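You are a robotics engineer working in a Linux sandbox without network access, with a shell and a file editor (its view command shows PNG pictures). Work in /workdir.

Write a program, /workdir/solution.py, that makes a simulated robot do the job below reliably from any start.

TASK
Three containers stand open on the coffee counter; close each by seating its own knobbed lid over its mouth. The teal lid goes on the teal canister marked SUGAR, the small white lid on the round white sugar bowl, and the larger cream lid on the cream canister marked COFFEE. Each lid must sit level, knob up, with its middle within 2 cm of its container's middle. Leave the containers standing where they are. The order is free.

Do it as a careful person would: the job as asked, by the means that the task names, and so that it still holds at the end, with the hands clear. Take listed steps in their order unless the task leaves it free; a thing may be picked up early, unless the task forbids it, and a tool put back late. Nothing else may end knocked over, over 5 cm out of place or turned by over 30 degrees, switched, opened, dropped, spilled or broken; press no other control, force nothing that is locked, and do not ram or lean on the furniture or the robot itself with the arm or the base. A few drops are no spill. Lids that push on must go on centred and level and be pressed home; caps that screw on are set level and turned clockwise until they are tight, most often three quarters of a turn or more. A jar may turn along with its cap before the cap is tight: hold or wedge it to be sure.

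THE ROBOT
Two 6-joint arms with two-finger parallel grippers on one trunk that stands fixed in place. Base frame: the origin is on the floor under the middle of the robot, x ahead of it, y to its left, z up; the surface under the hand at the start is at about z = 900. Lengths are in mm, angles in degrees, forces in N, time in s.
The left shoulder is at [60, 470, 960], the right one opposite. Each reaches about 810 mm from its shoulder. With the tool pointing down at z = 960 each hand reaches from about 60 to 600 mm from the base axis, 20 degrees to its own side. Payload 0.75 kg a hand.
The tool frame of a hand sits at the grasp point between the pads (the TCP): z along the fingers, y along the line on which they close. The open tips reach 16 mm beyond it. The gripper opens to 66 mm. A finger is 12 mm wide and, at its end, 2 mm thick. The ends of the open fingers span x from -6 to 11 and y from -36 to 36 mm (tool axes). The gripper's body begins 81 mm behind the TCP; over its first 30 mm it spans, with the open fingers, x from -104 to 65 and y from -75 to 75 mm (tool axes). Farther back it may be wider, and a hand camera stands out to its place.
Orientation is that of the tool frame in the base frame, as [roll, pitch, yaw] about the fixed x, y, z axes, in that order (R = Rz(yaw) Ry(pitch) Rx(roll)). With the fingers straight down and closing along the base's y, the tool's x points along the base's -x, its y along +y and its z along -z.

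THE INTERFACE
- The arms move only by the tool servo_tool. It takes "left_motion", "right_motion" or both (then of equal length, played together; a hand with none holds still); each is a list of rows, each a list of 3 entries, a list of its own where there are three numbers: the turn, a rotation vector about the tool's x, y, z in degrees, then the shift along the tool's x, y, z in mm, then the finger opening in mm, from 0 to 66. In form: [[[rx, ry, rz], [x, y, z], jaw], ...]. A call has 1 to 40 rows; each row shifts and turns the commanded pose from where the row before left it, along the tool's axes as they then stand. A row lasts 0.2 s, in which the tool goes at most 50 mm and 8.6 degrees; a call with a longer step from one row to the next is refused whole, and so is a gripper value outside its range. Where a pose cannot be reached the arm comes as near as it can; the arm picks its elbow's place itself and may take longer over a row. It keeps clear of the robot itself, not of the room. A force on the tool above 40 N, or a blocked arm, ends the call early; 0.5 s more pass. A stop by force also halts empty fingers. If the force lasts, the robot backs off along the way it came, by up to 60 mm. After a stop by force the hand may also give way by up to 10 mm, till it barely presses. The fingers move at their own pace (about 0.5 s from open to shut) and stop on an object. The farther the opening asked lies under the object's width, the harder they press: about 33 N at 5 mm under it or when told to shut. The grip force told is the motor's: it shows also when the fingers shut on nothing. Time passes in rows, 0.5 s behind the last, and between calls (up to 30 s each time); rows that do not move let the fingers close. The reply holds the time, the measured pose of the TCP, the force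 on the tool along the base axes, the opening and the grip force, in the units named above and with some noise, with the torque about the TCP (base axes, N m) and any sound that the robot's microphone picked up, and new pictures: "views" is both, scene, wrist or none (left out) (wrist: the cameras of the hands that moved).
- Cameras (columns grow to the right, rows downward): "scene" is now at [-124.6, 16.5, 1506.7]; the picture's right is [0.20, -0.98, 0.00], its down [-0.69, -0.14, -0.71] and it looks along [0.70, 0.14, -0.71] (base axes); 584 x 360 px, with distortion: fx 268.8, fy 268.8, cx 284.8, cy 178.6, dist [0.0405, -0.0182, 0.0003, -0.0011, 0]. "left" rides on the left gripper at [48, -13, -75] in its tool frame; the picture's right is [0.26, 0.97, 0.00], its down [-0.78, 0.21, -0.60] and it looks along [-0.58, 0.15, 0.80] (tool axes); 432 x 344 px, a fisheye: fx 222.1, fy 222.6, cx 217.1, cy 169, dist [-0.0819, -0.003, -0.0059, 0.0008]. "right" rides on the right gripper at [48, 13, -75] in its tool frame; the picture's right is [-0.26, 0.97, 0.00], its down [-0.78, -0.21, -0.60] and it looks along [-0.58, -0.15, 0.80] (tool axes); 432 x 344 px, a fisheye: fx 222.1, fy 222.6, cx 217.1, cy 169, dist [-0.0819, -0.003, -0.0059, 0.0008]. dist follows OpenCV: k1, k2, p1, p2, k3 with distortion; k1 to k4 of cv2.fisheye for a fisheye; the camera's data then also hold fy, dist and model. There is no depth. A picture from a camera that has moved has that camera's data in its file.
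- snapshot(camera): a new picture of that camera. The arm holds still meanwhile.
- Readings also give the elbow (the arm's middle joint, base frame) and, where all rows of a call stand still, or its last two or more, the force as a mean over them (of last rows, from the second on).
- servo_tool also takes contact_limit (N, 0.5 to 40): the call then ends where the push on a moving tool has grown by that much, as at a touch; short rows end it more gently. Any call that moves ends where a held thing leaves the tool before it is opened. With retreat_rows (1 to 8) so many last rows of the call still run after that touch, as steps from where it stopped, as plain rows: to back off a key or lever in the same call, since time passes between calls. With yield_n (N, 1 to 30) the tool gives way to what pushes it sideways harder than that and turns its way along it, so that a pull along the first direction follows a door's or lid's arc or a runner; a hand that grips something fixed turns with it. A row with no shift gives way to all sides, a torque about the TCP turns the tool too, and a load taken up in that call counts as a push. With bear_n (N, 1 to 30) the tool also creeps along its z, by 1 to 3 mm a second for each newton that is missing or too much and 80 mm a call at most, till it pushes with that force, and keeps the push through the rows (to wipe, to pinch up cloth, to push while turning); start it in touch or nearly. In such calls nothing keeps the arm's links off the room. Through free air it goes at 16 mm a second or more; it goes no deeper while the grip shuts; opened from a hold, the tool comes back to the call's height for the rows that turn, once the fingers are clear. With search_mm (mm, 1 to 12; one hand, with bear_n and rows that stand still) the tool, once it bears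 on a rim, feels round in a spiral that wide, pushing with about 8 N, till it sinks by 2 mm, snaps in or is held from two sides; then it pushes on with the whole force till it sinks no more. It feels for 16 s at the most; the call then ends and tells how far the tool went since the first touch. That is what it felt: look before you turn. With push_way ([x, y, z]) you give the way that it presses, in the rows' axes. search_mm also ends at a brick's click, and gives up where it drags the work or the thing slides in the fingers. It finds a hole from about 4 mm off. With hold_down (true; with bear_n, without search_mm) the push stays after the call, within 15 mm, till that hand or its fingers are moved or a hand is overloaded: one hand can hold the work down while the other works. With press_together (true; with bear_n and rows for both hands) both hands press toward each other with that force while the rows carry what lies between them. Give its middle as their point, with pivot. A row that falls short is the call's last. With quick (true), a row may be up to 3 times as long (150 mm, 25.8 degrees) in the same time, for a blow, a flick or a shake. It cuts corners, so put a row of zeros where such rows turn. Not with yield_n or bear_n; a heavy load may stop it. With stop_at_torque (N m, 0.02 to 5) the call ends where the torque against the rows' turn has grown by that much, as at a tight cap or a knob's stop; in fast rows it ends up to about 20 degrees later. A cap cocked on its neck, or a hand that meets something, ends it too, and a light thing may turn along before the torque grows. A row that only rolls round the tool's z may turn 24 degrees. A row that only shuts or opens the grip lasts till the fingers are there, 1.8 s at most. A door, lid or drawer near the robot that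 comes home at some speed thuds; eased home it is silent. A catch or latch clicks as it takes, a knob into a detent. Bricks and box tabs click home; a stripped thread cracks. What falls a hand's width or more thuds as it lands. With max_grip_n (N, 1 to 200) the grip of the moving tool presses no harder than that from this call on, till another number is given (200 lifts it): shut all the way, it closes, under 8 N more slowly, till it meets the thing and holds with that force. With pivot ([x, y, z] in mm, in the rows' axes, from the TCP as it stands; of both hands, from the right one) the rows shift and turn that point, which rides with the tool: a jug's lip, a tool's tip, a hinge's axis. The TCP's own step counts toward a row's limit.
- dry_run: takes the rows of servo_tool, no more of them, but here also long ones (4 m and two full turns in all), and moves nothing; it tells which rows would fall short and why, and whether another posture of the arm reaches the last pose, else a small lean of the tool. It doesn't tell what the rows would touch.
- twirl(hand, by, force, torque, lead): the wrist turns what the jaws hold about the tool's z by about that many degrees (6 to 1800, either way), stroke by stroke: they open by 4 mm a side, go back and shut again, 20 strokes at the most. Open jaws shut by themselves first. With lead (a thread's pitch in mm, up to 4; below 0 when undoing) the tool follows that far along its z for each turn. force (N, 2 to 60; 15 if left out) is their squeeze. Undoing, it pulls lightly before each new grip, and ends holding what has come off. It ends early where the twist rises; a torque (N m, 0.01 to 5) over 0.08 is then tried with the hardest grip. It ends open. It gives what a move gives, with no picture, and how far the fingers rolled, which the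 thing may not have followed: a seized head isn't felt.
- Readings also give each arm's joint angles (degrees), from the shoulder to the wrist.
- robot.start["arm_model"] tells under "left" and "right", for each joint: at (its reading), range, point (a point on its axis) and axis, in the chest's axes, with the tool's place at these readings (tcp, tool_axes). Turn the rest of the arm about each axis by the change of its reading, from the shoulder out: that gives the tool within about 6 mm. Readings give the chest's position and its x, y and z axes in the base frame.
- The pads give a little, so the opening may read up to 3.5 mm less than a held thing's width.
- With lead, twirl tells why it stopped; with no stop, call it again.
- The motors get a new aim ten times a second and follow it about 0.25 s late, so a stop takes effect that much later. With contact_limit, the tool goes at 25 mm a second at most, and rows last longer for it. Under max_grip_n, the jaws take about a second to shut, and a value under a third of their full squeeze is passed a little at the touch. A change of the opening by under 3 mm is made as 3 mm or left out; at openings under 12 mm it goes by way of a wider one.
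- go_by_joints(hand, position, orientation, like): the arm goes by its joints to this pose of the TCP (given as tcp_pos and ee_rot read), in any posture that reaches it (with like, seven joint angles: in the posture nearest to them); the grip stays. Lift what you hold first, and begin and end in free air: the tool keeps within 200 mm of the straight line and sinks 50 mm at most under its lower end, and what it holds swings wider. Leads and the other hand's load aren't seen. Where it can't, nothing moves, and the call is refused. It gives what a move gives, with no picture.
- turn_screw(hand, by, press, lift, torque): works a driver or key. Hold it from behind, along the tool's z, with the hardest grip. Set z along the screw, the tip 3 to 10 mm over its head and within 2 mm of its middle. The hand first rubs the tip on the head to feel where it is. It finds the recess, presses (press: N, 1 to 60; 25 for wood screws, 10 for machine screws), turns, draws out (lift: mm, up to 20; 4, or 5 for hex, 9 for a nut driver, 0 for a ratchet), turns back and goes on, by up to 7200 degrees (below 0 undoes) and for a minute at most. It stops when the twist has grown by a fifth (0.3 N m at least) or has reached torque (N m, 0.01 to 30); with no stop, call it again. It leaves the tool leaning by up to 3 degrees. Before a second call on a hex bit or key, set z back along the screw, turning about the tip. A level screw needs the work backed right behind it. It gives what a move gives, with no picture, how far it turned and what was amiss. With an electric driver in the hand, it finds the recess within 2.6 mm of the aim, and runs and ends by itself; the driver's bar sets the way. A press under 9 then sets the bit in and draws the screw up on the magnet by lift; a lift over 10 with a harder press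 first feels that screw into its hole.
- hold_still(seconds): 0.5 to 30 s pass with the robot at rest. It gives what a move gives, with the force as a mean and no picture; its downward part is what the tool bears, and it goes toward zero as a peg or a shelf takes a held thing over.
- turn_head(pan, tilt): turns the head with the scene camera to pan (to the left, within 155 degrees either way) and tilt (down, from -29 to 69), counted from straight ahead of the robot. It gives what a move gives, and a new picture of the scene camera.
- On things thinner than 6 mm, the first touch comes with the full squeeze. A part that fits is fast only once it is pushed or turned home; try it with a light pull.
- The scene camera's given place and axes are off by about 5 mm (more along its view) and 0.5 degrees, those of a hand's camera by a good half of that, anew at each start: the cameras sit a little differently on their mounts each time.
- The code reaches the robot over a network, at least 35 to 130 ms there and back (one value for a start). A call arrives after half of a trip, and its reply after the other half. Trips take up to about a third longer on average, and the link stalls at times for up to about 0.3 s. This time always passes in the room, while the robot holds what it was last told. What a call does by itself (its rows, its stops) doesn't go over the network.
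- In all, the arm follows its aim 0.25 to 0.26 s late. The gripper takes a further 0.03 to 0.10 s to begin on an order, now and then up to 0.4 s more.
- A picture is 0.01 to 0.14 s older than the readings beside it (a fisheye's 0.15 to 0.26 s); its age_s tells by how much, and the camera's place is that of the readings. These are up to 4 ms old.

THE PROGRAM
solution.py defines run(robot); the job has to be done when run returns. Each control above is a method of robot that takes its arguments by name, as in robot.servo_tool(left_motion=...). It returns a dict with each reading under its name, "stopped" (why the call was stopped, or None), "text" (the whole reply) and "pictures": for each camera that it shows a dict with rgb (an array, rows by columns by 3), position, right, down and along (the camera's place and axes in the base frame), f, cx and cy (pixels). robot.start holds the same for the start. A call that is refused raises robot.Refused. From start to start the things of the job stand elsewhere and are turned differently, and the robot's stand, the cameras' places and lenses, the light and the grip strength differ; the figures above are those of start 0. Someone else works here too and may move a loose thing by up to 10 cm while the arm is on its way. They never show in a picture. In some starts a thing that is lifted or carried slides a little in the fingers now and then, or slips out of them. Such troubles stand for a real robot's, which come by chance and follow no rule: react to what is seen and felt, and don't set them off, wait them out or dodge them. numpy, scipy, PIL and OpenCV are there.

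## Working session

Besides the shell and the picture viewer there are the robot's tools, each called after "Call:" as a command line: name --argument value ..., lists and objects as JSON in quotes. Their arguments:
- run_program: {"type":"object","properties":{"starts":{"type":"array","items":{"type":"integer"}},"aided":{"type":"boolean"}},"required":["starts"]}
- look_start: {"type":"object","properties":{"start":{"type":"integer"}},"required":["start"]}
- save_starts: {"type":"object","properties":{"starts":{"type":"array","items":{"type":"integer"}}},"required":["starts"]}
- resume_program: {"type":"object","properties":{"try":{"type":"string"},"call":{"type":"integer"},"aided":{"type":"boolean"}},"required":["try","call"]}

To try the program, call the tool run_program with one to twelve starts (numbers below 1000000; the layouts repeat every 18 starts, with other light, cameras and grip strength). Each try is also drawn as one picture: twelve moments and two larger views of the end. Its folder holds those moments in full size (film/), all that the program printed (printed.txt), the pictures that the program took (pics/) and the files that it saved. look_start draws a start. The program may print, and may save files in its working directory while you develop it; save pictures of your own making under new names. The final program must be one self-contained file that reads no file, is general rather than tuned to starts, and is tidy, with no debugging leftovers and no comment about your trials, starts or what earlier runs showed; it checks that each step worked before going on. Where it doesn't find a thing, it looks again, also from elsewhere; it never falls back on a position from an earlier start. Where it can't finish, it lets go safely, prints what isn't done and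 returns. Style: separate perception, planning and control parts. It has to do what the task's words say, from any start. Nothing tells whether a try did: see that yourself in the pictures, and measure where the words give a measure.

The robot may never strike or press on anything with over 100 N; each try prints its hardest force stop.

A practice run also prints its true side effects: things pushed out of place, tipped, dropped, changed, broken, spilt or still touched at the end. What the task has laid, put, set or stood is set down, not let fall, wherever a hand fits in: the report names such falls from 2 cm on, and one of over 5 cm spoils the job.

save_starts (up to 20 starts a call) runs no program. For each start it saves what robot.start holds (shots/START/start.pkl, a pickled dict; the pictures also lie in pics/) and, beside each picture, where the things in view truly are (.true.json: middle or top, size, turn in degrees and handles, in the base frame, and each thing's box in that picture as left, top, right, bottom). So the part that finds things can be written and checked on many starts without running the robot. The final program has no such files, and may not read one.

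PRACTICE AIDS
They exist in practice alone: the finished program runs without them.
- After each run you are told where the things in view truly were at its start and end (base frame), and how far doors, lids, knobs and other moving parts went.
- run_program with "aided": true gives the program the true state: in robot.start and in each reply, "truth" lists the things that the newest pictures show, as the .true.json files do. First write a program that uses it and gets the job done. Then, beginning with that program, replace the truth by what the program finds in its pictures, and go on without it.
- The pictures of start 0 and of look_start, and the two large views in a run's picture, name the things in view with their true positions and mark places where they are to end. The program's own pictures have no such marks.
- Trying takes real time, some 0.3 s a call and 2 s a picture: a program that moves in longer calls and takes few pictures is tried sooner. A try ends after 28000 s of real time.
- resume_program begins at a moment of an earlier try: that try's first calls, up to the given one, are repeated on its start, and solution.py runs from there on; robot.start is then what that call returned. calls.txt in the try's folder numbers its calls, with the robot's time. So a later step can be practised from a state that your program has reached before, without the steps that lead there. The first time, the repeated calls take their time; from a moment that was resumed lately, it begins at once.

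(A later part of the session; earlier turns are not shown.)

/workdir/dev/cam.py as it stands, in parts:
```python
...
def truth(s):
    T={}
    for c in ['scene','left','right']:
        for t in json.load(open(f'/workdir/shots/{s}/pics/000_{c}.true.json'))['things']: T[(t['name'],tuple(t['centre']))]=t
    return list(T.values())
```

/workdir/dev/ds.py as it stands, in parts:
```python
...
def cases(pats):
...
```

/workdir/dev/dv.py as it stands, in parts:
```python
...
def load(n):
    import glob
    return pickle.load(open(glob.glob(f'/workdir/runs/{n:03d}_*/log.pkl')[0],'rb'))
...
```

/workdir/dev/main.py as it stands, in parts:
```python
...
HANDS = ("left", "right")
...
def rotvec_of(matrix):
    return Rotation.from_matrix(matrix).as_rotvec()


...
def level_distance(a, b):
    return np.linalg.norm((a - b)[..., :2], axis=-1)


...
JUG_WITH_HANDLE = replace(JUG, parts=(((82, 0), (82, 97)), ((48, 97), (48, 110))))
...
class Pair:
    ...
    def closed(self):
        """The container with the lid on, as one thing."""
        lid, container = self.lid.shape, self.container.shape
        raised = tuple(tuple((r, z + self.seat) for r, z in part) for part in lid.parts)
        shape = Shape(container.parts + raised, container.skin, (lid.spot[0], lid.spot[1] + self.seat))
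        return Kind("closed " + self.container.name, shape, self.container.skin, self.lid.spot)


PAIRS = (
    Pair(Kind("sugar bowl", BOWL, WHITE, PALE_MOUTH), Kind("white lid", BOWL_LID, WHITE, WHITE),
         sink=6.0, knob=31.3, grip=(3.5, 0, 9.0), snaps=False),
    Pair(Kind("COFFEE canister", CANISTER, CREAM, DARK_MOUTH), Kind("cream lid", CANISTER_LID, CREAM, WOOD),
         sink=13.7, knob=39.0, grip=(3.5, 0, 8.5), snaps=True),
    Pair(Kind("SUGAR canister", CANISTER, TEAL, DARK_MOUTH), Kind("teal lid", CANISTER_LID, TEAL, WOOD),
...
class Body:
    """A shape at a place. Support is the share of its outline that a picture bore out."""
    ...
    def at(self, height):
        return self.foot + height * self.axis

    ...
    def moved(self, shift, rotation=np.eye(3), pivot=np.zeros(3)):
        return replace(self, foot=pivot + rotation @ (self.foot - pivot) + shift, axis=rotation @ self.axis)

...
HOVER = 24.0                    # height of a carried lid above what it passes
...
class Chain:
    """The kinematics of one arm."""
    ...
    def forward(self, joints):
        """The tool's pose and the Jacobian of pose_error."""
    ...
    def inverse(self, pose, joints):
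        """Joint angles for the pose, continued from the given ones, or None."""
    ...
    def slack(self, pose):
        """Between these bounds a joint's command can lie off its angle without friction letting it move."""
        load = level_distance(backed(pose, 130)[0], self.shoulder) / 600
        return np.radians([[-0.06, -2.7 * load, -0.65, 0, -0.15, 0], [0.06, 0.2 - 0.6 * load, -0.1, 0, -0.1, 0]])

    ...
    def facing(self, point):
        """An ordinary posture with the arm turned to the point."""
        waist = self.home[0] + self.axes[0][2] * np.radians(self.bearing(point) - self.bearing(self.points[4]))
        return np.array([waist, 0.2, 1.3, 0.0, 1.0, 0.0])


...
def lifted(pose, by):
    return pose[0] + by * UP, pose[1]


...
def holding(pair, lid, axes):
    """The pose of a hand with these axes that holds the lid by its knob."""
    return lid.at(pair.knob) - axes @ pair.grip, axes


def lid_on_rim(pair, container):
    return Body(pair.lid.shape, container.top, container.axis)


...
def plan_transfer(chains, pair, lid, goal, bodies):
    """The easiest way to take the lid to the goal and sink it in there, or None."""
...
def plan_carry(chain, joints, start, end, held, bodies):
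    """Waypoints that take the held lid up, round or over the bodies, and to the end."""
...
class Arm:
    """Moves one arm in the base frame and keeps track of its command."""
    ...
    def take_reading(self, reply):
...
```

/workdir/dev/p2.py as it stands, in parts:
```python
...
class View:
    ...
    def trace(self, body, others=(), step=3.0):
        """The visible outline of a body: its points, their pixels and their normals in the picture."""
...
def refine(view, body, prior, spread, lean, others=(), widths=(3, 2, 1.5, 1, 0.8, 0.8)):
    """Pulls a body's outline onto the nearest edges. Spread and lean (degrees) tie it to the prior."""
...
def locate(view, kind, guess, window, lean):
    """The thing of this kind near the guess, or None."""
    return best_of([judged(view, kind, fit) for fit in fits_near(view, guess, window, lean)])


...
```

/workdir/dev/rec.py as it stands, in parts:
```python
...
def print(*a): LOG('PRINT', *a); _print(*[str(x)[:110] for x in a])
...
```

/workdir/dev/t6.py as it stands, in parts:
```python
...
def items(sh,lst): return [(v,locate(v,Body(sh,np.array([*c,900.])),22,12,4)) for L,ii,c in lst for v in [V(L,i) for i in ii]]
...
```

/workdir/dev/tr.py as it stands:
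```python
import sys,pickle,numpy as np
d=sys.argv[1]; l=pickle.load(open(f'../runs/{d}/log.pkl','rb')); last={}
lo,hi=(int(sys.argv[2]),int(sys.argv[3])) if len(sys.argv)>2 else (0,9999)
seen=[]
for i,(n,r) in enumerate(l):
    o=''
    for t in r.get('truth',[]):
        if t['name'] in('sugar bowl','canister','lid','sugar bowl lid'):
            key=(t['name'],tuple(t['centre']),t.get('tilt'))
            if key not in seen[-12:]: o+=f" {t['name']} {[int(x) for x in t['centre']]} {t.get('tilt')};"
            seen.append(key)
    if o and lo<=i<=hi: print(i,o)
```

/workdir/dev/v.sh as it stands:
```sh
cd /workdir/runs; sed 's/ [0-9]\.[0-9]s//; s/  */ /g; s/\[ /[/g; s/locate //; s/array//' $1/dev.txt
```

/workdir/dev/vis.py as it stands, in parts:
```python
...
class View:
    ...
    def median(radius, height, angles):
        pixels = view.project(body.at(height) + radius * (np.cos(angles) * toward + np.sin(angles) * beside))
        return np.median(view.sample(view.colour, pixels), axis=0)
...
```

View /tmp/a.png

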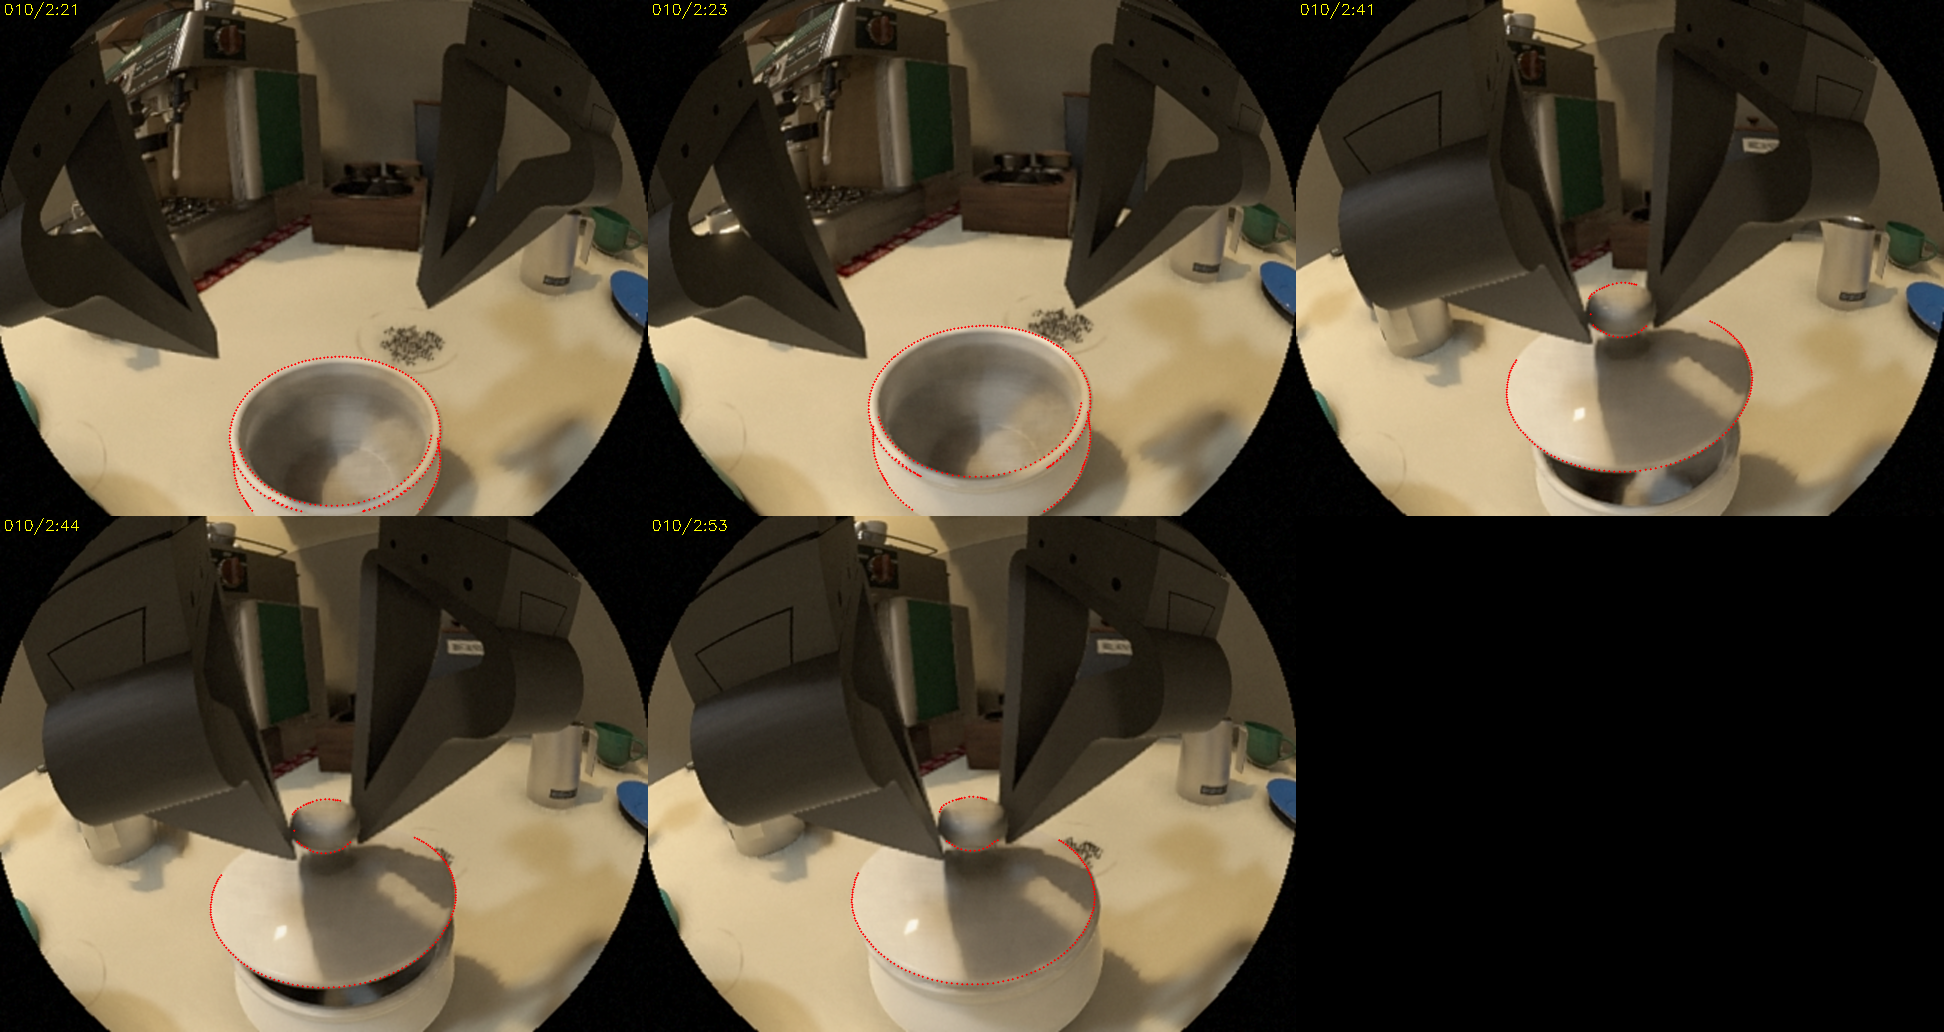

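```bash
cd /workdir/dev && cat > f6.py <<'E'
from ds import *
import sys
C=cases(sys.argv[1:])
last={}; truths={}
E=[]
for c in C:
    k=c['kind']; run=c['id'].split(':')[0]
    pair=[p for p in PAIRS if k in (p.container,p.lid)][0]
    if k==pair.container and c['fit']:
        last[run,pair]=c['fit']; continue
    if c['gap']>25 or not c['fit'] or (run,pair) not in last: continue
    box=last[run,pair]; lid=c['fit']; h=(lid.foot-box.top)@box.axis
    if level_distance(lid.foot,box.top)>15 or h>32: continue
    v=c['view']
    fit=refine(v,box,box,np.array([5,5,.1]),0.1,[lid],widths=(4,3,2,1.5,1,.8))
    T=c['truth']; tl=[t for t in T if 'lid' in t['name'] and level_distance(np.array(t['centre']),lid.foot)<30]; tb=[t for t in T if t['name'] in('canister','sugar bowl') and level_distance(np.array(t['centre']),lid.foot)<30]
    if tb: truths[run,pair]=tb[0]
    tb=truths.get((run,pair))
    mid=lid.at(lid.shape.height/2)
    rel=lambda b:(mid-b.at((mid-b.foot)@b.axis))[:2]
    tr=(np.array(tl[0]['centre'])-tb['centre'])[:2] if tl and tb else np.full(2,np.nan)
    print(c['id'],k.name,'h %.0f'%h,'n',len(v.trace(fit,[lid])[0]),'sup %.2f'%fit.support,'shift',(fit.top-box.top).round(1),'survey err',(rel(box)-tr).round(1),'direct err',(rel(fit)-tr).round(1),tb and tb['tilt'])
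E
python3 f6.py '010*' '007*'
```

```text
007/1:40 white lid h 12 n 157 sup 0.77 shift [1.4 0.7 0. ] survey err [1.4 0.4] direct err [-0.  -0.3] 0
007/1:54 white lid h -0 n 144 sup 0.78 shift [-0.3  0.1 -0.1] survey err [-0.1 -0.3] direct err [ 0.2 -0.5] 0
007/1:60 white lid h -6 n 119 sup 0.87 shift [-0. -1.  0.] survey err [-1.  -0.4] direct err [-1.   0.5] 0
007/1:93 cream lid h 15 n 0 sup 0.00 shift [0. 0. 0.] survey err [ 0.7 -0.4] direct err [ 0.7 -0.4] 0
007/1:104 cream lid h -1 n 0 sup 0.00 shift [0. 0. 0.] survey err [-0.5  0.9] direct err [-0.5  0.9] 0
007/1:108 cream lid h -14 n 0 sup 0.00 shift [0. 0. 0.] survey err [-0.7 -0.2] direct err [-0.7 -0.2] 0
007/1:150 teal lid h 14 n 0 sup 0.00 shift [0. 0. 0.] survey err [1.  1.8] direct err [1.  1.8] 0
007/1:159 teal lid h 4 n 0 sup 0.00 shift [0. 0. 0.] survey err [ 1.2 -0.2] direct err [ 1.2 -0.2] 0
007/1:163 teal lid h -14 n 0 sup 0.00 shift [0. 0. 0.] survey err [1.9 0.1] direct err [1.9 0.1] 0
007/17:91 white lid h 3 n 154 sup 0.68 shift [-0.5 -0.7 -0.1] survey err [-0.5 -1.9] direct err [ 0.  -1.2] 0
007/17:105 white lid h 1 n 163 sup 0.71 shift [-0.3 -0.5 -0.1] survey err [-1.  -1.8] direct err [-0.6 -1.2] 0
007/17:112 white lid h 3 n 162 sup 0.72 shift [ 0.1 -0.1  0.1] survey err [-0.9 -0.2] direct err [-1.  -0.1] 0
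007/17:114 white lid h 1 n 169 sup 0.70 shift [-0.7 -0.2 -0.1] survey err [-0.8 -0.7] direct err [-0.1 -0.4] 0
007/17:126 white lid h 1 n 170 sup 0.78 shift [ 0.4 -0.2  0.1] survey err [-0.8 -0.5] direct err [-1.2 -0.2] 0
007/17:133 white lid h 6 n 165 sup 0.62 shift [2.5 0.3 0.1] survey err [ 2.2 -0.5] direct err [-0.3 -0.8] 0
007/17:140 white lid h 2 n 164 sup 0.65 shift [ 1.3 -0.1 -0. ] survey err [ 0.4 -0.5] direct err [-0.9 -0.4] 0
007/17:142 white lid h -4 n 0 sup 0.00 shift [2.5 0.7 0. ] survey err [ 2.2 -1. ] direct err [-0.2 -1.8] 0
007/17:174 cream lid h 17 n 0 sup 0.00 shift [0. 0. 0.] survey err [-0.5 -0.8] direct err [-0.5 -0.8] 0
007/17:187 cream lid h 2 n 0 sup 0.00 shift [0. 0. 0.] survey err [ 0.1 -0.4] direct err [ 0.1 -0.4] 0
007/17:194 cream lid h 5 n 0 sup 0.00 shift [0. 0. 0.] survey err [-0.8 -1. ] direct err [-0.8 -1. ] 0
007/17:201 cream lid h -12 n 0 sup 0.00 shift [0. 0. 0.] survey err [-0.9  1.6] direct err [-0.9  1.6] 0
007/17:242 teal lid h 13 n 0 sup 0.00 shift [0. 0. 0.] survey err [ 0.3 -0.4] direct err [ 0.3 -0.4] 0
007/17:256 teal lid h 0 n 0 sup 0.00 shift [0. 0. 0.] survey err [-1.2  0.4] direct err [-1.2  0.4] 0
007/17:261 teal lid h -14 n 0 sup 0.00 shift [0. 0. 0.] survey err [ 2.1 -0.8] direct err [ 2.1 -0.8] 0
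007/8:125 cream lid h 18 n 0 sup 0.00 shift [0. 0. 0.] survey err [-0.8  0.7] direct err [-0.8  0.7] 0
007/8:134 cream lid h -5 n 0 sup 0.00 shift [0. 0. 0.] survey err [ 0.4 -0.1] direct err [ 0.4 -0.1] 0
007/8:137 cream lid h -13 n 0 sup 0.00 shift [0. 0. 0.] survey err [1.3 0.2] direct err [1.3 0.2] 0
007/8:171 teal lid h 15 n 0 sup 0.00 shift [0. 0. 0.] survey err [1.8 0.7] direct err [1.8 0.7] 0
007/8:182 teal lid h 1 n 0 sup 0.00 shift [0. 0. 0.] survey err [ 0.1 -0.9] direct err [ 0.1 -0.9] 0
007/8:186 teal lid h -14 n 0 sup 0.00 shift [0. 0. 0.] survey err [-0.1 -1.1] direct err [-0.1 -1.1] 0
010/14:30 white lid h 21 n 163 sup 0.73 shift [-0.3 -0.9  0. ] survey err [-0.9 -2.2] direct err [-0.6 -1.2] 0
010/14:32 white lid h 21 n 163 sup 0.74 shift [-0.3 -0.8  0.1] survey err [-1.  -2.2] direct err [-0.7 -1.3] 0
010/14:34 white lid h 5 n 159 sup 0.71 shift [-0.2 -0.5  0.1] survey err [-0.5 -2.1] direct err [-0.3 -1.5] 0
010/14:42 white lid h -5 n 0 sup 0.00 shift [0. 0. 0.] survey err [-0.2  0. ] direct err [-0.2  0. ] 0
010/14:72 cream lid h 23 n 0 sup 0.00 shift [0. 0. 0.] survey err [0.2 0.1] direct err [0.2 0.1] 0
010/14:74 cream lid h 23 n 0 sup 0.00 shift [0. 0. 0.] survey err [0.2 0.2] direct err [0.2 0.2] 0
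010/14:77 cream lid h 10 n 0 sup 0.00 shift [0. 0. 0.] survey err [ 0.4 -0.2] direct err [ 0.4 -0.2] 0
010/14:86 cream lid h -14 n 0 sup 0.00 shift [0. 0. 0.] survey err [1.2 0.7] direct err [1.2 0.7] 0
010/14:117 teal lid h 23 n 0 sup 0.00 shift [0. 0. 0.] survey err [1.  0.3] direct err [1.  0.3] 0
010/14:119 teal lid h 23 n 0 sup 0.00 shift [0. 0. 0.] survey err [0.9 0.3] direct err [0.9 0.3] 0
010/14:121 teal lid h 9 n 0 sup 0.00 shift [0. 0. 0.] survey err [0.5 0.2] direct err [0.5 0.2] 0
010/14:131 teal lid h -14 n 0 sup 0.00 shift [0. 0. 0.] survey err [ 1.  -2.7] direct err [ 1.  -2.7] 0
010/2:39 white lid h 21 n 164 sup 0.77 shift [-0.8  0.3  0. ] survey err [-0.4 -0.4] direct err [ 0.3 -0.7] 0
010/2:41 white lid h 21 n 164 sup 0.77 shift [-0.7  0.3  0. ] survey err [-0.4 -0.4] direct err [ 0.3 -0.7] 0
010/2:44 white lid h 8 n 164 sup 0.76 shift [ 0.2 -0.7  0.1] survey err [ 0.5 -1.8] direct err [ 0.2 -1.1] 0
010/2:53 white lid h -2 n 163 sup 0.68 shift [ 0.5 -0.6  0. ] survey err [ 1.2 -0.9] direct err [ 0.8 -0.3] 1
010/2:55 white lid h 17 n 164 sup 0.75 shift [0.2 1.5 0.1] survey err [-0.4  0.9] direct err [-0.6 -0.6] 0
010/2:58 white lid h 10 n 175 sup 0.79 shift [-0.7  1.6 -0. ] survey err [-1.   1.6] direct err [-0.3  0. ] 0
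010/2:68 white lid h -3 n 120 sup 0.85 shift [ 1.3  1.6 -0. ] survey err [0.7 1. ] direct err [-0.6 -0.6] 0
010/2:70 white lid h 15 n 169 sup 0.77 shift [0.7 3.1 0. ] survey err [0.1 2.2] direct err [-0.6 -0.9] 0
010/2:73 white lid h 7 n 147 sup 0.70 shift [ 0.5  2.6 -0.1] survey err [0.8 2.1] direct err [ 0.4 -0.5] 0
010/2:80 white lid h -1 n 0 sup 0.00 shift [0. 0. 0.] survey err [0.8 1.9] direct err [0.8 1.9] 0
010/2:82 white lid h 14 n 157 sup 0.67 shift [-0.1  3.3 -0.1] survey err [0.6 3.2] direct err [ 0.8 -0.1] 0
010/2:84 white lid h 9 n 125 sup 0.75 shift [ 0.8  2.8 -0.1] survey err [0.9 1.7] direct err [ 0.2 -1.1] 0
010/2:91 white lid h -0 n 0 sup 0.00 shift [0. 0. 0.] survey err [0.6 0.1] direct err [0.6 0.1] 1
010/2:93 white lid h 15 n 148 sup 0.77 shift [0.1 3.  0. ] survey err [0.  3.1] direct err [-0.1  0.2] 0
010/2:96 white lid h 2 n 154 sup 0.72 shift [0.6 1.5 0.1] survey err [-0.2  0.8] direct err [-0.8 -0.7] 0
010/2:102 white lid h -1 n 0 sup 0.00 shift [1.2 3.1 0. ] survey err [1.5 1.1] direct err [ 0.3 -1.9] 1
010/2:104 white lid h 14 n 168 sup 0.39 shift [-0.1  0.3  0. ] survey err [1.2 3.7] direct err [1.3 3.3] 0
010/2:108 white lid h 6 n 0 sup 0.00 shift [-0.5  2.2  0. ] survey err [0.7 4.1] direct err [1.2 1.9] 0
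010/2:115 white lid h -0 n 0 sup 0.00 shift [0. 0. 0.] survey err [-0.3  2.9] direct err [-0.3  2.9] 2
010/2:117 white lid h 16 n 143 sup 0.45 shift [-1.3  1.6  0. ] survey err [0.8 4. ] direct err [2.1 2.4] 0
010/2:120 white lid h 7 n 118 sup 0.77 shift [1.1 3.6 0.1] survey err [1.4 2.2] direct err [ 0.2 -1.4] 0
010/2:129 white lid h -1 n 0 sup 0.00 shift [1.1 1.2 0. ] survey err [2.  0.5] direct err [ 0.9 -0.7] 1
010/2:131 white lid h 20 n 150 sup 0.66 shift [1.8 2.1 0.1] survey err [0.9 1.1] direct err [-1.  -1.1] 0
010/2:174 cream lid h 20 n 0 sup 0.00 shift [0. 0. 0.] survey err [0.1 1.9] direct err [0.1 1.9] 0
010/2:176 cream lid h 20 n 0 sup 0.00 shift [0. 0. 0.] survey err [0.1 2. ] direct err [0.1 2. ] 0
010/2:178 cream lid h 8 n 0 sup 0.00 shift [0. 0. 0.] survey err [-0.5  0.9] direct err [-0.5  0.9] 0
010/2:183 cream lid h -15 n 0 sup 0.00 shift [0. 0. 0.] survey err [-1.1 -0.3] direct err [-1.1 -0.3] 0
010/2:213 teal lid h 24 n 0 sup 0.00 shift [0. 0. 0.] survey err [1.1 0.9] direct err [1.1 0.9] 0
010/2:215 teal lid h 23 n 0 sup 0.00 shift [0. 0. 0.] survey err [1.2 0.9] direct err [1.2 0.9] 0
010/2:219 teal lid h 7 n 0 sup 0.00 shift [0. 0. 0.] survey err [0.6 0.4] direct err [0.6 0.4] 0
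010/2:229 teal lid h -13 n 0 sup 0.00 shift [0. 0. 0.] survey err [ 0.5 -0.1] direct err [ 0.5 -0.1] 0
010/2:259 white lid h 14 n 152 sup 0.78 shift [-0.8  0.5 -0. ] survey err [-0.6 -0.4] direct err [ 0.2 -0.9] 0
010/2:261 white lid h 14 n 152 sup 0.79 shift [-0.8  0.5 -0. ] survey err [-0.6 -0.4] direct err [ 0.2 -0.9] 0
010/2:263 white lid h 8 n 146 sup 0.75 shift [-0.   0.1  0. ] survey err [ 0.1 -0.6] direct err [ 0.1 -0.7] 0
010/2:270 white lid h -6 n 0 sup 0.00 shift [0. 0. 0.] survey err [ 0.8 -1. ] direct err [ 0.8 -1. ] 0
010/7:27 white lid h 20 n 157 sup 0.68 shift [0.  0.2 0. ] survey err [-0.8 -0.4] direct err [-0.8 -0.6] 0
010/7:29 white lid h 20 n 157 sup 0.69 shift [-0.1  0.2  0. ] survey err [-0.8 -0.4] direct err [-0.7 -0.5] 0
010/7:31 white lid h 7 n 171 sup 0.73 shift [-0.2  0.1  0.2] survey err [-0.9 -1. ] direct err [-0.8 -1.1] 0
010/7:39 white lid h -6 n 0 sup 0.00 shift [0. 0. 0.] survey err [-1.2 -0.4] direct err [-1.2 -0.4] 0
010/7:69 cream lid h 21 n 0 sup 0.00 shift [0. 0. 0.] survey err [0.7 0.7] direct err [0.7 0.7] 0
010/7:71 cream lid h 21 n 0 sup 0.00 shift [0. 0. 0.] survey err [0.7 0.6] direct err [0.7 0.6] 0
010/7:73 cream lid h 9 n 0 sup 0.00 shift [0. 0. 0.] survey err [0.5 0.8] direct err [0.5 0.8] 0
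010/7:80 cream lid h -14 n 0 sup 0.00 shift [0. 0. 0.] survey err [ 0.7 -0.7] direct err [ 0.7 -0.7] 0
010/7:111 teal lid h 23 n 0 sup 0.00 shift [0. 0. 0.] survey err [-0.5 -0. ] direct err [-0.5 -0. ] 0
010/7:113 teal lid h 23 n 0 sup 0.00 shift [0. 0. 0.] survey err [-0.5 -0.1] direct err [-0.5 -0.1] 0
010/7:116 teal lid h 6 n 0 sup 0.00 shift [0. 0. 0.] survey err [-0.2 -0.3] direct err [-0.2 -0.3] 0
010/7:124 teal lid h -14 n 0 sup 0.00 shift [0. 0. 0.] survey err [ 1.3 -0.2] direct err [ 1.3 -0.2] 0
```

```bash
cd /workdir/dev && python3 tr.py 010_start2 178 190; python3 tr.py 010_start14 120 137; sh v.sh 010_start14 | sed -n '/^121/,/^136/p' | cut -c1-150; python3 - <<'E'
import pickle,numpy as np
np.set_printoptions(precision=1,suppress=True)
for d,h,r in (('010_start2','right',range(181,188)),('010_start14','left',range(128,136))):
    l=pickle.load(open(f'../runs/{d}/log.pkl','rb')); A={i:a for i,_,a in pickle.load(open(f'../runs/{d}/aims.pkl','rb'))}
    for i in r:
        x=l[i][1]
        if i in A: print(i,x[h+'_tcp_pos'],A[i][0],x[h+'_force'],x[h+'_finger_gap'],x[h+'_joint angles'])
E
```

```text
179  lid [451, -252, 1012] 0;
180  lid [452, -251, 1006] 1; canister [452, -251, 945] 0;
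181  lid [452, -252, 1001] 1; canister [451, -251, 945] 0;
182  lid [452, -252, 998] 1;
184  lid [453, -252, 998] 1; canister [453, -251, 945] 0;
185  lid [450, -248, 998] 0; canister [450, -248, 945] 0;
186  lid [451, -248, 997] 0; canister [451, -248, 945] 0;
120  lid [400, 51, 1020] 1;
122  lid [400, 51, 1019] 1;
123  lid [401, 51, 1017] 0;
124  lid [402, 51, 1012] 0;
125  lid [401, 51, 1011] 0;
126  lid [400, 52, 1006] 0; canister [400, 52, 945] 0;
127  lid [401, 53, 1002] 0;
128  lid [401, 52, 1000] 0; canister [401, 52, 945] 0;
129  lid [402, 51, 999] 0; canister [402, 51, 945] 0;
130  lid [402, 49, 998] 0; canister [402, 49, 945] 0;
133  lid [405, 51, 998] 0; canister [405, 51, 945] 0;
121 teal lid [402.3 48.9 994.6] d [0.1 -0.1 0. ] ax [-0.5 -1.2] 0.87 true [400.0, 51.0, 1020.0] 1 | knob [1.7 0.6 8.7] gap 19.7
122 settle [-0.6 0. 3.3] [-1.1 2.6 20.5] [12. -16. 5.] 1041.60
123 settle [0.4 0. 0.5] [-1.4 2.5 20.1] [11. -12. 3.] 1038.60
124 lower [0.7 -0.5 -1.5] [-2.1 2.9 21.6] [12. -16. 6.] 1034.10
125 lower [0.7 -0.2 1.7] [-2.6 2.8 20. ] [12. -14. 3.] 1032.80
126 lower [-0.5 0.9 -1.9] [-2.3 1.6 21.9] [14. -15. 6.] 1027.90
127 lower [0.2 0.9 0.1] [-0.7 -1.6 2.5] [3. -2. 7.] 1025.00
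128 lower [0.4 0.2 0.5] [-1.1 -1.8 2. ] [3. -2. 7.] 1022.50
129 lower [0.9 -0.6 1.7] [-2.1 -1.2 0.4] [4. -4. 10.] 1021.20
130 TEXT heard: snap
130 lower [1.1 -2.4 1.8] [-3.2 1.2 -1.4] [9. -10. 15.] 1020.00
131 teal lid [404.3 46.2 972.2] d [-0.1 0.3 -0. ] ax [-1. -1.] 0.85 true [402.0, 49.0, 998.0] 0 | knob [1.6 0.6 8.8] gap 19.7
131 proud 0.03 0.22 [1.1 -2.7 0. ] True
136 teal lid [409.5 50. 971.2] d [6.3 1.1 -1. ] ax [-0.7 -1.2] 0.87 true [405.0, 51.0, 998.0] 0
181 [448.9, -251.3, 1027.5] [ 451.8 -251.  1029.9] [2.2, 3.8, 7.4] 19.6 [31.3, -1.1, 0.0, 102.7, -5.8, 49.0, 4.2]
182 [449.3, -251.0, 1024.8] [ 451.8 -250.9 1023.7] [-0.9, 0.0, 10.5] 19.6 [31.2, -1.0, 0.0, 103.2, -5.6, 48.1, 4.3]
184 [450.0, -250.9, 1025.0] [ 450.  -250.3 1034.7] [8.5, 4.3, 3.6] 20.0 [31.3, -1.0, 0.0, 103.3, -6.0, 47.9, 4.9]
185 [450.4, -251.3, 1025.8] [ 450.  -250.3 1034.7] [6.3, 1.6, 2.6] 31.8 [31.3, -1.1, 0.0, 103.3, -6.1, 47.9, 4.9]
186 [448.6, -252.0, 1046.6] [ 450.  -251.4 1069. ] [0.0, 0.2, -8.9] 31.8 [31.2, -2.0, 0.0, 100.2, -5.5, 52.0, 4.4]
187 [429.8, -262.5, 1073.3] [ 430.8 -263.2 1094.4] [-0.8, 0.4, -8.8] 65.9 [29.6, -6.6, 0.0, 100.2, -0.8, 56.4, 1.1]
128 [400.6, 50.2, 1022.5] [ 399.5   48.4 1024.5] [3.1, -2.1, 7.4] 19.7 [50.9, 16.8, 0.0, 79.7, 0.0, 53.8, -1.1]
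129 [401.1, 49.4, 1021.2] [ 399.    48.2 1021.6] [4.5, -4.1, 10.1] 19.7 [51.0, 16.9, 0.0, 79.9, -0.2, 53.3, -1.0]
130 [401.3, 47.6, 1020.0] [ 398.1   48.8 1018.6] [8.7, -9.5, 15.1] 19.7 [51.0, 16.9, 0.0, 80.3, 0.2, 52.4, -1.5]
132 [401.3, 47.6, 1020.0] [ 401.5   47.2 1033.9] [-4.6, 4.8, -3.0] 19.7 [51.0, 16.9, 0.0, 80.3, 0.3, 52.4, -1.6]
133 [400.3, 47.1, 1020.3] [ 401.5   47.2 1033.9] [-0.6, 0.5, 0.0] 31.7 [51.1, 16.8, 0.0, 80.3, 0.1, 52.4, -1.5]
134 [400.2, 47.4, 1039.7] [ 399.9   48.5 1070.4] [-0.6, 1.1, -9.4] 31.7 [51.1, 16.6, 0.0, 76.9, 0.1, 56.4, -1.6]
135 [388.1, 65.7, 1070.7] [ 385.9   70.1 1092.4] [10.6, -14.1, 2.8] 65.7 [50.8, 12.1, 0.0, 77.2, 0.5, 60.8, -1.6]
```

```bash
cd /workdir/dev && cat > k2.py <<'E'
from main import *; import pickle,glob,sys,re
np.set_printoptions(precision=2,suppress=True,linewidth=200)
for d in sorted(sum((glob.glob('../runs/'+p) for p in sys.argv[1:]),[])):
    l=pickle.load(open(d+'/log.pkl','rb')); A=pickle.load(open(d+'/aims.pkl','rb'))
    S={int(x.split()[0]) for x in open(d+'/dev.txt') if ' settle ' in x}
    for h in HANDS:
        ch=Chain(l[0][1],h); prev=None; rows=[]
        for i,hh,aim in A:
            if hh!=h: continue
            r=l[i][1]; pose=(np.array(r[h+'_tcp_pos']),Rotation.from_euler('xyz',r[h+'_ee_rot'],degrees=True).as_matrix())
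            q=ch.inverse(pose,np.radians(r[h+'_joint angles'])[ch.live]); qa=ch.inverse(aim,q)
            if i in S and prev is not None and qa is not None: rows.append((np.degrees(q-prev),np.degrees(qa-q),np.degrees(ch.slack(pose))))
            prev=q
        if not rows: continue
        dq,lead,sl=map(np.array,zip(*rows)); o=''
        for j in range(6):
            for s,k in((-1,0),(1,1)):
                m=dq[:,j]*s>0.1; e=(lead[:,j]-sl[:,k,j])[m]
                o+=(f' {np.median(e):+.2f}±{e.std():.2f}' if m.sum()>1 else '      -    ')
            o+=' |'
        print(d[8:],h[0],len(rows),o)
E
python3 k2.py '010*'
```

```text
010_start14 l 10  -0.01±0.08      -     |      -     +0.05±0.13 |      -     +0.14±0.25 | +0.04±0.30 -0.13±0.35 | -0.18±0.30      -     | +0.06±0.36 -0.14±0.42 |
010_start14 r 21  -0.08±0.04 -0.01±0.09 | -0.47±0.05 +0.02±0.19 |      -     +0.12±0.22 | +0.07±0.20 -0.02±0.21 | -0.21±0.21      -     | -0.02±0.21 -0.15±0.29 |
010_start2 l 10  -0.05±0.05      -     |      -     +0.19±0.09 |      -     +0.05±0.13 | +0.19±0.29 +0.05±0.32 | -0.01±0.18      -     | -0.08±0.38 -0.10±0.42 |
010_start2 r 51  -0.14±0.06 +0.07±0.11 | -0.35±0.16 +0.06±0.18 | -0.31±0.15 -0.18±0.33 | -0.06±0.32 +0.24±0.20 | +0.10±0.30 +0.30±0.08 | -0.32±0.21 -0.01±0.40 |
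010_start7 l 10       -     +0.00±0.07 |      -     +0.11±0.16 |      -     +0.04±0.27 | +0.22±0.19 +0.09±0.05 | -0.19±0.25      -     | -0.05±0.12 -0.27±0.17 |
010_start7 r 16  -0.03±0.02 +0.30±0.15 | -0.49±0.30 -0.03±0.13 |      -     +0.28±0.35 | -0.52±0.30 +0.42±0.49 | -0.41±0.27      -     | +0.05±0.51 +0.65±0.44 |
```

```bash
cd /workdir/dev && cat > k3.py <<'E'
from main import *; import pickle,glob,sys,re
np.set_printoptions(precision=2,suppress=True,linewidth=200)
for d in sorted(sum((glob.glob('../runs/'+p) for p in sys.argv[1:]),[])):
    l=pickle.load(open(d+'/log.pkl','rb'))
    class R: start=l[0][1]
    for h in HANDS:
        a=Arm(R,h); ch=a.chain; E=[];F=[];G=[]
        for n,r in l:
            if 't' in r:
                a.take_reading(r); fk=ch.forward(a.joints)[0]; E.append(np.r_[fk[1].T@(a.pose[0]-fk[0]),np.degrees(rotvec_of(fk[1].T@a.pose[1]))]); rp=a.pose
            elif h in r['pictures']:
                p=r['pictures'][h]; ax=Rotation.from_matrix([p['right'],p['down'],p['along']]).as_matrix()
                pose=(np.array(p['position'])+ax.T@a.mount[0],ax.T@a.mount[1])
                F.append(np.r_[fk[1].T@(pose[0]-fk[0]),np.degrees(rotvec_of(fk[1].T@pose[1]))])
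                G.append(np.r_[fk[1].T@(pose[0]-rp[0]),np.degrees(rotvec_of(rp[1].T@pose[1]))])
        print(d[8:],h)
        for n,X in (('read-fk',E),('cam-fk',F),('cam-read',G)): X=np.array(X); print('  ',n,np.median(X,0),1.48*np.median(np.abs(X-np.median(X,0)),0))
E
python3 k3.py '010_start2' '010_start7'
```

```text
010_start2 left
   read-fk [ 0.25 -0.16  0.51  0.03  0.04 -0.07] [0.1  0.   0.14 0.   0.   0.01]
   cam-fk [-0.3   0.02  0.32  0.1   0.03 -0.09] [0.25 0.24 0.25 0.02 0.03 0.02]
   cam-read [-0.31 -0.18  0.11  0.08  0.03 -0.06] [0.15 0.14 0.12 0.03 0.04 0.03]
010_start2 right
   read-fk [-0.17  0.1   0.06 -0.01 -0.03 -0.04] [0.38 0.23 0.23 0.04 0.06 0.04]
   cam-fk [-0.11  0.36  0.27 -0.02 -0.02  0.01] [0.28 0.25 0.21 0.03 0.06 0.05]
   cam-read [-0.02  0.31  0.17 -0.01 -0.01  0.03] [0.13 0.13 0.14 0.05 0.03 0.03]
010_start7 left
   read-fk [-0.18  0.64  0.28 -0.04  0.05 -0.07] [0.14 0.   0.14 0.   0.   0.  ]
   cam-fk [ 0.18  0.25  0.33 -0.05  0.06 -0.01] [0.38 0.37 0.18 0.05 0.05 0.03]
   cam-read [ 0.01  0.18  0.17 -0.02  0.04  0.  ] [0.27 0.09 0.14 0.03 0.03 0.02]
010_start7 right
   read-fk [-0.32  0.02  0.15 -0.01 -0.05 -0.05] [0.14 0.23 0.24 0.04 0.01 0.02]
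   cam-fk [ 0.02 -0.07  0.42 -0.05  0.01  0.02] [0.16 0.28 0.28 0.03 0.03 0.05]
   cam-read [ 0.22 -0.09  0.26 -0.06  0.02  0.04] [0.12 0.21 0.13 0.03 0.04 0.03]
```

```bash
cd /workdir/dev && cat > k4.py <<'E'
from main import *; import pickle,glob,sys,re
np.set_printoptions(formatter={'float':'{:6.2f}'.format},linewidth=200)
d='../runs/'+sys.argv[1]; lo,hi=map(int,sys.argv[2:4])
l=pickle.load(open(d+'/log.pkl','rb')); A=pickle.load(open(d+'/aims.pkl','rb')); prev=None
for i,h,aim in A:
    if not lo<=i<=hi: continue
    ch=Chain(l[0][1],h)
    r=l[i][1]; pose=(np.array(r[h+'_tcp_pos']),Rotation.from_euler('xyz',r[h+'_ee_rot'],degrees=True).as_matrix())
    q=ch.inverse(pose,np.radians(r[h+'_joint angles'])[ch.live]); qa=ch.inverse(aim,q)
    if prev is not None: print(i,'dq',np.degrees(q-prev),'lead',np.degrees(qa-q))
    prev=q
print(np.degrees(ch.slack(pose)))
E
python3 k4.py 010_start2 132 144;python3 k4.py 010_start2 173 183; python3 k4.py 010_start7 26 38; python3 k4.py 010_start2 212 228
```

```text
134 dq [  0.07   0.16   0.98  -2.21  -1.18   2.26] lead [  0.22  -0.11  -0.00  -0.49   0.09   0.11]
135 dq [  0.27   0.29   0.45  -0.87  -0.08   0.86] lead [  0.10  -0.15  -0.08  -0.23   0.13  -0.01]
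136 dq [ -0.00   0.13   0.48  -0.47  -0.42   1.10] lead [ -0.17  -0.03  -0.31   0.07  -0.11  -0.60]
137 dq [  0.03   0.48  -0.07   0.05  -0.15  -0.22] lead [ -0.32  -0.11  -0.19  -0.04  -0.32  -0.43]
138 dq [ -0.03   0.21   0.45  -0.65  -0.69   1.07] lead [ -0.44  -0.12  -0.13   0.08  -0.20  -0.30]
139 dq [ -0.39   0.22   0.20  -0.05  -0.25   0.44] lead [ -0.17  -0.05  -0.06  -0.23  -0.19  -0.16]
140 dq [  0.36   0.40   0.09  -0.62  -0.01   0.80] lead [ -0.03  -0.14   0.13  -0.22  -0.50  -0.43]
141 dq [  0.04   0.05   0.45  -0.04  -0.63  -0.26] lead [ -0.15  -0.02   0.09  -0.49  -0.48  -0.12]
142 dq [  0.04   0.60   0.22  -0.87  -0.29   1.08] lead [ -0.32  -0.23   0.08  -0.29  -0.51  -0.20]
143 dq [ -0.16   0.17   0.55  -0.76  -0.76   1.03] lead [ -0.33  -0.13  -0.12   0.05  -0.30  -0.36]
144 dq [ -0.16   0.04   0.14  -0.06  -0.56   0.11] lead [ -0.18   0.21  -0.20  -0.01   0.11   0.19]
[[ -0.06  -1.71  -0.65   0.00  -0.15   0.00]
 [  0.06  -0.18  -0.10   0.00  -0.10   0.00]]
177 dq [  1.82   0.51   1.59  -4.56  -1.78   2.29] lead [  0.36   0.22  -0.91  -0.66   0.32   0.41]
179 dq [  0.58   0.47   0.94  -1.50  -0.82   1.24] lead [  0.05   0.12  -0.79   0.08   0.08  -0.25]
180 dq [ -0.07   0.13   1.05   0.30  -1.51  -0.13] lead [ -0.27   0.11  -0.56   0.33   0.07  -0.47]
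181 dq [ -0.23   0.08   0.96   0.19  -1.06  -0.24] lead [ -0.26   0.22  -0.62   0.32   0.04  -0.33]
182 dq [ -0.05   0.05   0.56   0.08  -0.91   0.14] lead [ -0.20   0.48  -0.37   0.13  -0.07   0.13]
[[ -0.06  -1.72  -0.65   0.00  -0.15   0.00]
 [  0.06  -0.18  -0.10   0.00  -0.10   0.00]]
30 dq [  0.38  -0.44   3.32  -1.94  -2.13   1.26] lead [  0.35  -3.31   0.22  -0.61  -0.56   0.34]
32 dq [  0.20  -0.25   1.32  -0.52  -1.27   0.36] lead [  0.35  -3.64   0.70  -0.89  -0.76   0.91]
33 dq [  0.08  -0.49   1.05  -0.51   0.17   1.13] lead [  0.25  -3.16  -0.31  -0.52   0.04   0.28]
34 dq [ -0.14  -0.01   0.43  -0.10  -0.87   0.21] lead [ -0.05  -3.16   0.34  -0.48  -0.82   0.10]
35 dq [ -0.00  -0.14   1.43  -0.17  -1.77   0.06] lead [ -0.03  -3.03  -0.42  -0.35   0.09  -0.03]
36 dq [ -0.01  -0.30   0.65  -0.25  -0.29   0.52] lead [  0.00  -2.69  -0.36  -0.36   0.25  -0.10]
37 dq [  0.01   0.44  -0.95   0.05   0.76  -0.22] lead [  0.02  -0.51   0.13  -0.46  -0.43   0.07]
38 dq [  0.00   0.10  -0.17   0.03   0.07  -0.04] lead [  0.06  -0.62   0.83  -0.53  -0.92   0.20]
[[ -0.06  -2.74  -0.65   0.00  -0.15   0.00]
 [  0.06  -0.41  -0.10   0.00  -0.10   0.00]]
216 dq [ -0.08   0.05   1.45   0.50  -1.31  -0.66] lead [ -0.13  -0.27   0.01  -0.01  -0.28  -0.08]
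217 dq [ -0.05   0.05   0.69  -0.33  -0.73   0.32] lead [ -0.16  -0.32   0.26   0.15  -0.67  -0.05]
218 dq [ -0.06   0.07   0.70   0.14  -1.08  -0.11] lead [ -0.12  -0.40  -0.02   0.17  -0.16   0.03]
220 dq [  0.03   0.02   0.47   0.12  -0.10   0.14] lead [ -0.16  -0.42  -0.05   0.11  -0.22  -0.16]
221 dq [ -0.10  -0.00   0.31   0.05  -0.52  -0.11] lead [ -0.09  -0.42   0.31   0.02  -0.66  -0.12]
222 dq [  0.04  -0.04   0.55  -0.03  -0.51   0.06] lead [ -0.06  -0.39   0.38  -0.03  -0.90  -0.15]
223 dq [  0.04   0.07   0.63  -0.04  -1.00   0.07] lead [ -0.07  -0.44   0.38  -0.05  -0.81  -0.23]
224 dq [ -0.08   0.00   0.47   0.10  -0.58  -0.22] lead [ -0.00  -0.42   0.44  -0.18  -0.75  -0.09]
225 dq [ -0.00  -0.01   0.68   0.00  -0.57   0.00] lead [  0.07  -0.33   0.18  -0.31  -0.54   0.06]
226 dq [  0.05  -0.04   0.56  -0.17  -0.82   0.15] lead [  0.09  -0.04  -0.07  -0.28  -0.16   0.06]
227 dq [  0.10  -0.01   0.15  -0.26  -0.23   0.16] lead [  0.02   0.25  -0.16   0.01   0.06  -0.08]
228 dq [ -0.06   0.19  -0.06   0.05   0.17   0.09] lead [  0.01   0.37  -0.11   0.24   0.03  -0.31]
[[ -0.06  -2.07  -0.65   0.00  -0.15   0.00]
 [  0.06  -0.26  -0.10   0.00  -0.10   0.00]]
```

```bash
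cd /workdir/dev && cat t10.py cam.py | head -60
```

```text
from main import *; from dv import *
import time
for s in range(18):
    st=pickle.load(open(f'../shots/{s}/start.pkl','rb')); ch={h:Chain(st,h) for h in HANDS}; T=sorted(truth(s),key=lambda t:t['centre'][1])
    g=lambda n,i:np.array([t for t in T if t['name']==n][i]['centre'][:2]+[900.])
    F={k:Body(k.shape,p) for k,p in zip([k for p in PAIRS for k in(p.container,p.lid)],[g('sugar bowl',0),g('sugar bowl lid',0),g('canister',0),g('lid',0),g('canister',1),g('lid',1)])}
    o=[]; t0=time.time()
    for pair in PAIRS:
        lid,c=F.pop(pair.lid),F[pair.container]; goal=lid_on_rim(pair,c); r=plan_transfer(ch,pair,lid,goal,pair.sink,list(F.values())); del F[pair.container]
        if r:
            C=ch[r.hand]; a=holding(pair,lid,r.pick); held=lid.moved(-a[0],a[1].T,a[0]); a=lifted(a,40)
            try: w=plan_carry(C,C.inverse(a,C.facing(a[0])),a,lifted(holding(pair,goal,r.place),HOVER),held,list(F.values())); w=(len(w),round(w[0][0][2]))
            except Trouble: w='NOWAY'
            o.append((r.hand[0],r.tilt,round(float(r.cost),1),[round(float(np.degrees(np.arctan2(-R[0,1],R[1,1]))-C.bearing(b.foot))) for R,b in((r.pick,lid),(r.place,goal))],w))
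        else: o.append(None)
        F[pair.closed]=Body(pair.closed.shape,c.foot)
    print(s,*o,round(time.time()-t0,1))
import numpy as np, cv2, json, pickle
class Cam:
    def __init__(s,p):
        s.p=np.array(p['position'],float); R=np.array([p['right'],p['down'],p['along']],float)
        u,_,vt=np.linalg.svd(R); s.R=u@vt
        s.f=np.array([p['f'],p.get('fy',p['f'])]); s.c=np.array([p['cx'],p['cy']]); s.d=np.array(p['dist']); s.fish=p['model']=='fisheye'; s.rgb=p.get('rgb')
    def proj(s,P):
        Q=(np.asarray(P)-s.p)@s.R.T
        if s.fish:
            r=np.hypot(Q[...,0],Q[...,1])+1e-9; t=np.arctan2(r,Q[...,2]); k=s.d; t2=t*t
            g=t*(1+t2*(k[0]+t2*(k[1]+t2*(k[2]+t2*k[3]))))/r
            return Q[...,:2]*g[...,None]*s.f+s.c
        x=Q[...,0]/Q[...,2]; y=Q[...,1]/Q[...,2]; r2=x*x+y*y; k1,k2,p1,p2,k3=s.d
        g=1+r2*(k1+r2*(k2+r2*k3))
        return np.stack([x*g+2*p1*x*y+p2*(r2+2*x*x),y*g+p1*(r2+2*y*y)+2*p2*x*y],-1)*s.f+s.c
def circ(x,y,z,r,n=60):
    a=np.linspace(0,2*np.pi,n,endpoint=False); return np.stack([x+r*np.cos(a),y+r*np.sin(a),np.full(n,z,float)],-1)
def up(rgb,k): return cv2.resize(rgb,None,fx=k,fy=k,interpolation=cv2.INTER_CUBIC)
def dots(im,uv,k,col=(255,0,0),r=1):
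    for u,v in uv:
        if np.isfinite(u) and abs(u)<5000 and abs(v)<5000: cv2.circle(im,(int(round((u+.5)*k-.5)),int(round((v+.5)*k-.5))),r,col,-1)
def save(fn,im): cv2.imwrite(fn,im[...,::-1])
def truth(s):
    T={}
    for c in ['scene','left','right']:
        for t in json.load(open(f'/workdir/shots/{s}/pics/000_{c}.true.json'))['things']: T[(t['name'],tuple(t['centre']))]=t
    return list(T.values())
```

```bash
cd /workdir/dev && cat > f7.py <<'E'
from ds import *
import sys
def part_support(v,b):
    k=replace(b,shape=replace(b.shape,parts=b.shape.parts[-1:]))
    return refine(v,k,k,0.3,0.1,widths=(1.2,)).support
C=cases(['010*','007*'])
pos=[];neg=[]
for c in C:
    k=c['kind']; pair=[p for p in PAIRS if k in (p.container,p.lid)][0]; v=c['view']
    if not c['fit'] or c['gap']<25: continue
    if k==pair.lid: pos.append((round(part_support(v,c['fit']),2),round(c['fit'].support,2),c['id'],k.name[:5]))
    else:
        f=locate(v,pair.lid,lid_on_rim(pair,c['fit']),30,7)
        if f: neg.append((round(part_support(v,f),2),round(f.support,2),c['id'],k.name[:5]))
print(len(pos),[tuple(map(str,x)) for x in sorted(pos)[:12]]); print(len(neg),[tuple(map(str,x)) for x in sorted(neg)[-12:]])
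E
python3 f7.py
```

```text
110 [('0.69', '0.81', '007/8:64', 'white'), ('0.74', '0.77', '010/2:253', 'white'), ('0.74', '0.78', '010/2:33', 'white'), ('0.74', '0.8', '007/8:23', 'white'), ('0.75', '0.74', '007/8:119', 'cream'), ('0.76', '0.83', '010/2:25', 'white'), ('0.76', '0.87', '010/2:13', 'white'), ('0.77', '0.66', '010/7:18', 'white'), ('0.77', '0.75', '007/8:115', 'cream'), ('0.78', '0.85', '007/8:211', 'white'), ('0.79', '0.65', '007/17:73', 'white'), ('0.79', '0.74', '007/8:41', 'white')]
32 [('0.5', '0.71', '010/14:13', 'sugar'), ('0.51', '0.73', '010/7:7', 'sugar'), ('0.52', '0.56', '007/1:19', 'sugar'), ('0.55', '0.72', '010/2:19', 'sugar'), ('0.55', '0.74', '007/1:7', 'sugar'), ('0.56', '0.73', '010/14:9', 'sugar'), ('0.57', '0.62', '007/1:13', 'sugar'), ('0.57', '0.64', '010/7:11', 'sugar'), ('0.57', '0.71', '007/8:49', 'sugar'), ('0.6', '0.77', '010/2:238', 'sugar'), ('0.64', '0.74', '010/14:7', 'sugar'), ('0.76', '0.59', '007/8:55', 'sugar')]
```

```bash
cd /workdir/dev && cat > t10.py <<'E'
from main import *; from dv import *
import time,sys
rng=np.random.default_rng(int(sys.argv[1])); n=bad=0
for s in range(18):
    st=pickle.load(open(f'../shots/{s}/start.pkl','rb')); ch={h:Chain(st,h) for h in HANDS}; T=sorted(truth(s),key=lambda t:t['centre'][1])
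    g=lambda n,i:np.array([t for t in T if t['name']==n][i]['centre'][:2]+[900.])
    F0={k:Body(k.shape,p) for k,p in zip([k for p in PAIRS for k in(p.container,p.lid)],[g('sugar bowl',0),g('sugar bowl lid',0),g('canister',0),g('lid',0),g('canister',1),g('lid',1)])}
    jug=Body(JUG_WITH_HANDLE,g('lid',1)+[195,36,0])
    for ip,pair in enumerate(PAIRS):
      for k in (pair.lid,pair.container):
        F=dict(F0)
        for p in PAIRS[:ip]: del F[p.lid]; F[p.container]=Body(p.closed.shape,F[p.container].foot)
        while True:
            a=rng.uniform(0,6.28); b=F0[k].moved(rng.uniform(60,100)*np.array([np.cos(a),np.sin(a),0]))
            if all(level_distance(b.foot,o.foot)>b.shape.radius+o.shape.radius+10 for kk,o in F.items() if kk!=k) and level_distance(b.foot,jug.foot)>110 and b.foot[0]>g('lid',0)[0]-65: break
        F[k]=b; lid,c=F.pop(pair.lid),F[pair.container]; goal=lid_on_rim(pair,c); B=[*F.values(),jug]; r=plan_transfer(ch,pair,lid,goal,B); n+=1; w=None
        if r:
            C=ch[r.hand]; a=holding(pair,lid,r.pick); held=lid.moved(-a[0],a[1].T,a[0]); a=lifted(a,HOVER)
            try: plan_carry(C,C.inverse(a,C.facing(a[0])),a,lifted(holding(pair,goal,r.place),HOVER),held,B); continue
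            except Trouble: w='NOWAY'
        bad+=1; print(s,k.name,F0[k].foot[:2],b.foot[:2].round(),w,r and (r.hand,r.tilt),[(kk.name[:6],o.foot[:2].round()) for kk,o in F.items() if level_distance(o.foot,lid.foot)<140])
print(n,bad)
E
export OMP_NUM_THREADS=1; (time python3 t10.py 0) > /tmp/m0 2>&1 & OMP_NUM_THREADS=1 python3 t10.py 1 > /tmp/m1; wait; cat /tmp/m0 /tmp/m1
```

```text
7 sugar bowl [597. -19.] [517.  28.] NOWAY ('left', 30) []
108 1

real	0m37.198s
user	0m37.130s
sys	0m0.036s
108 0
```

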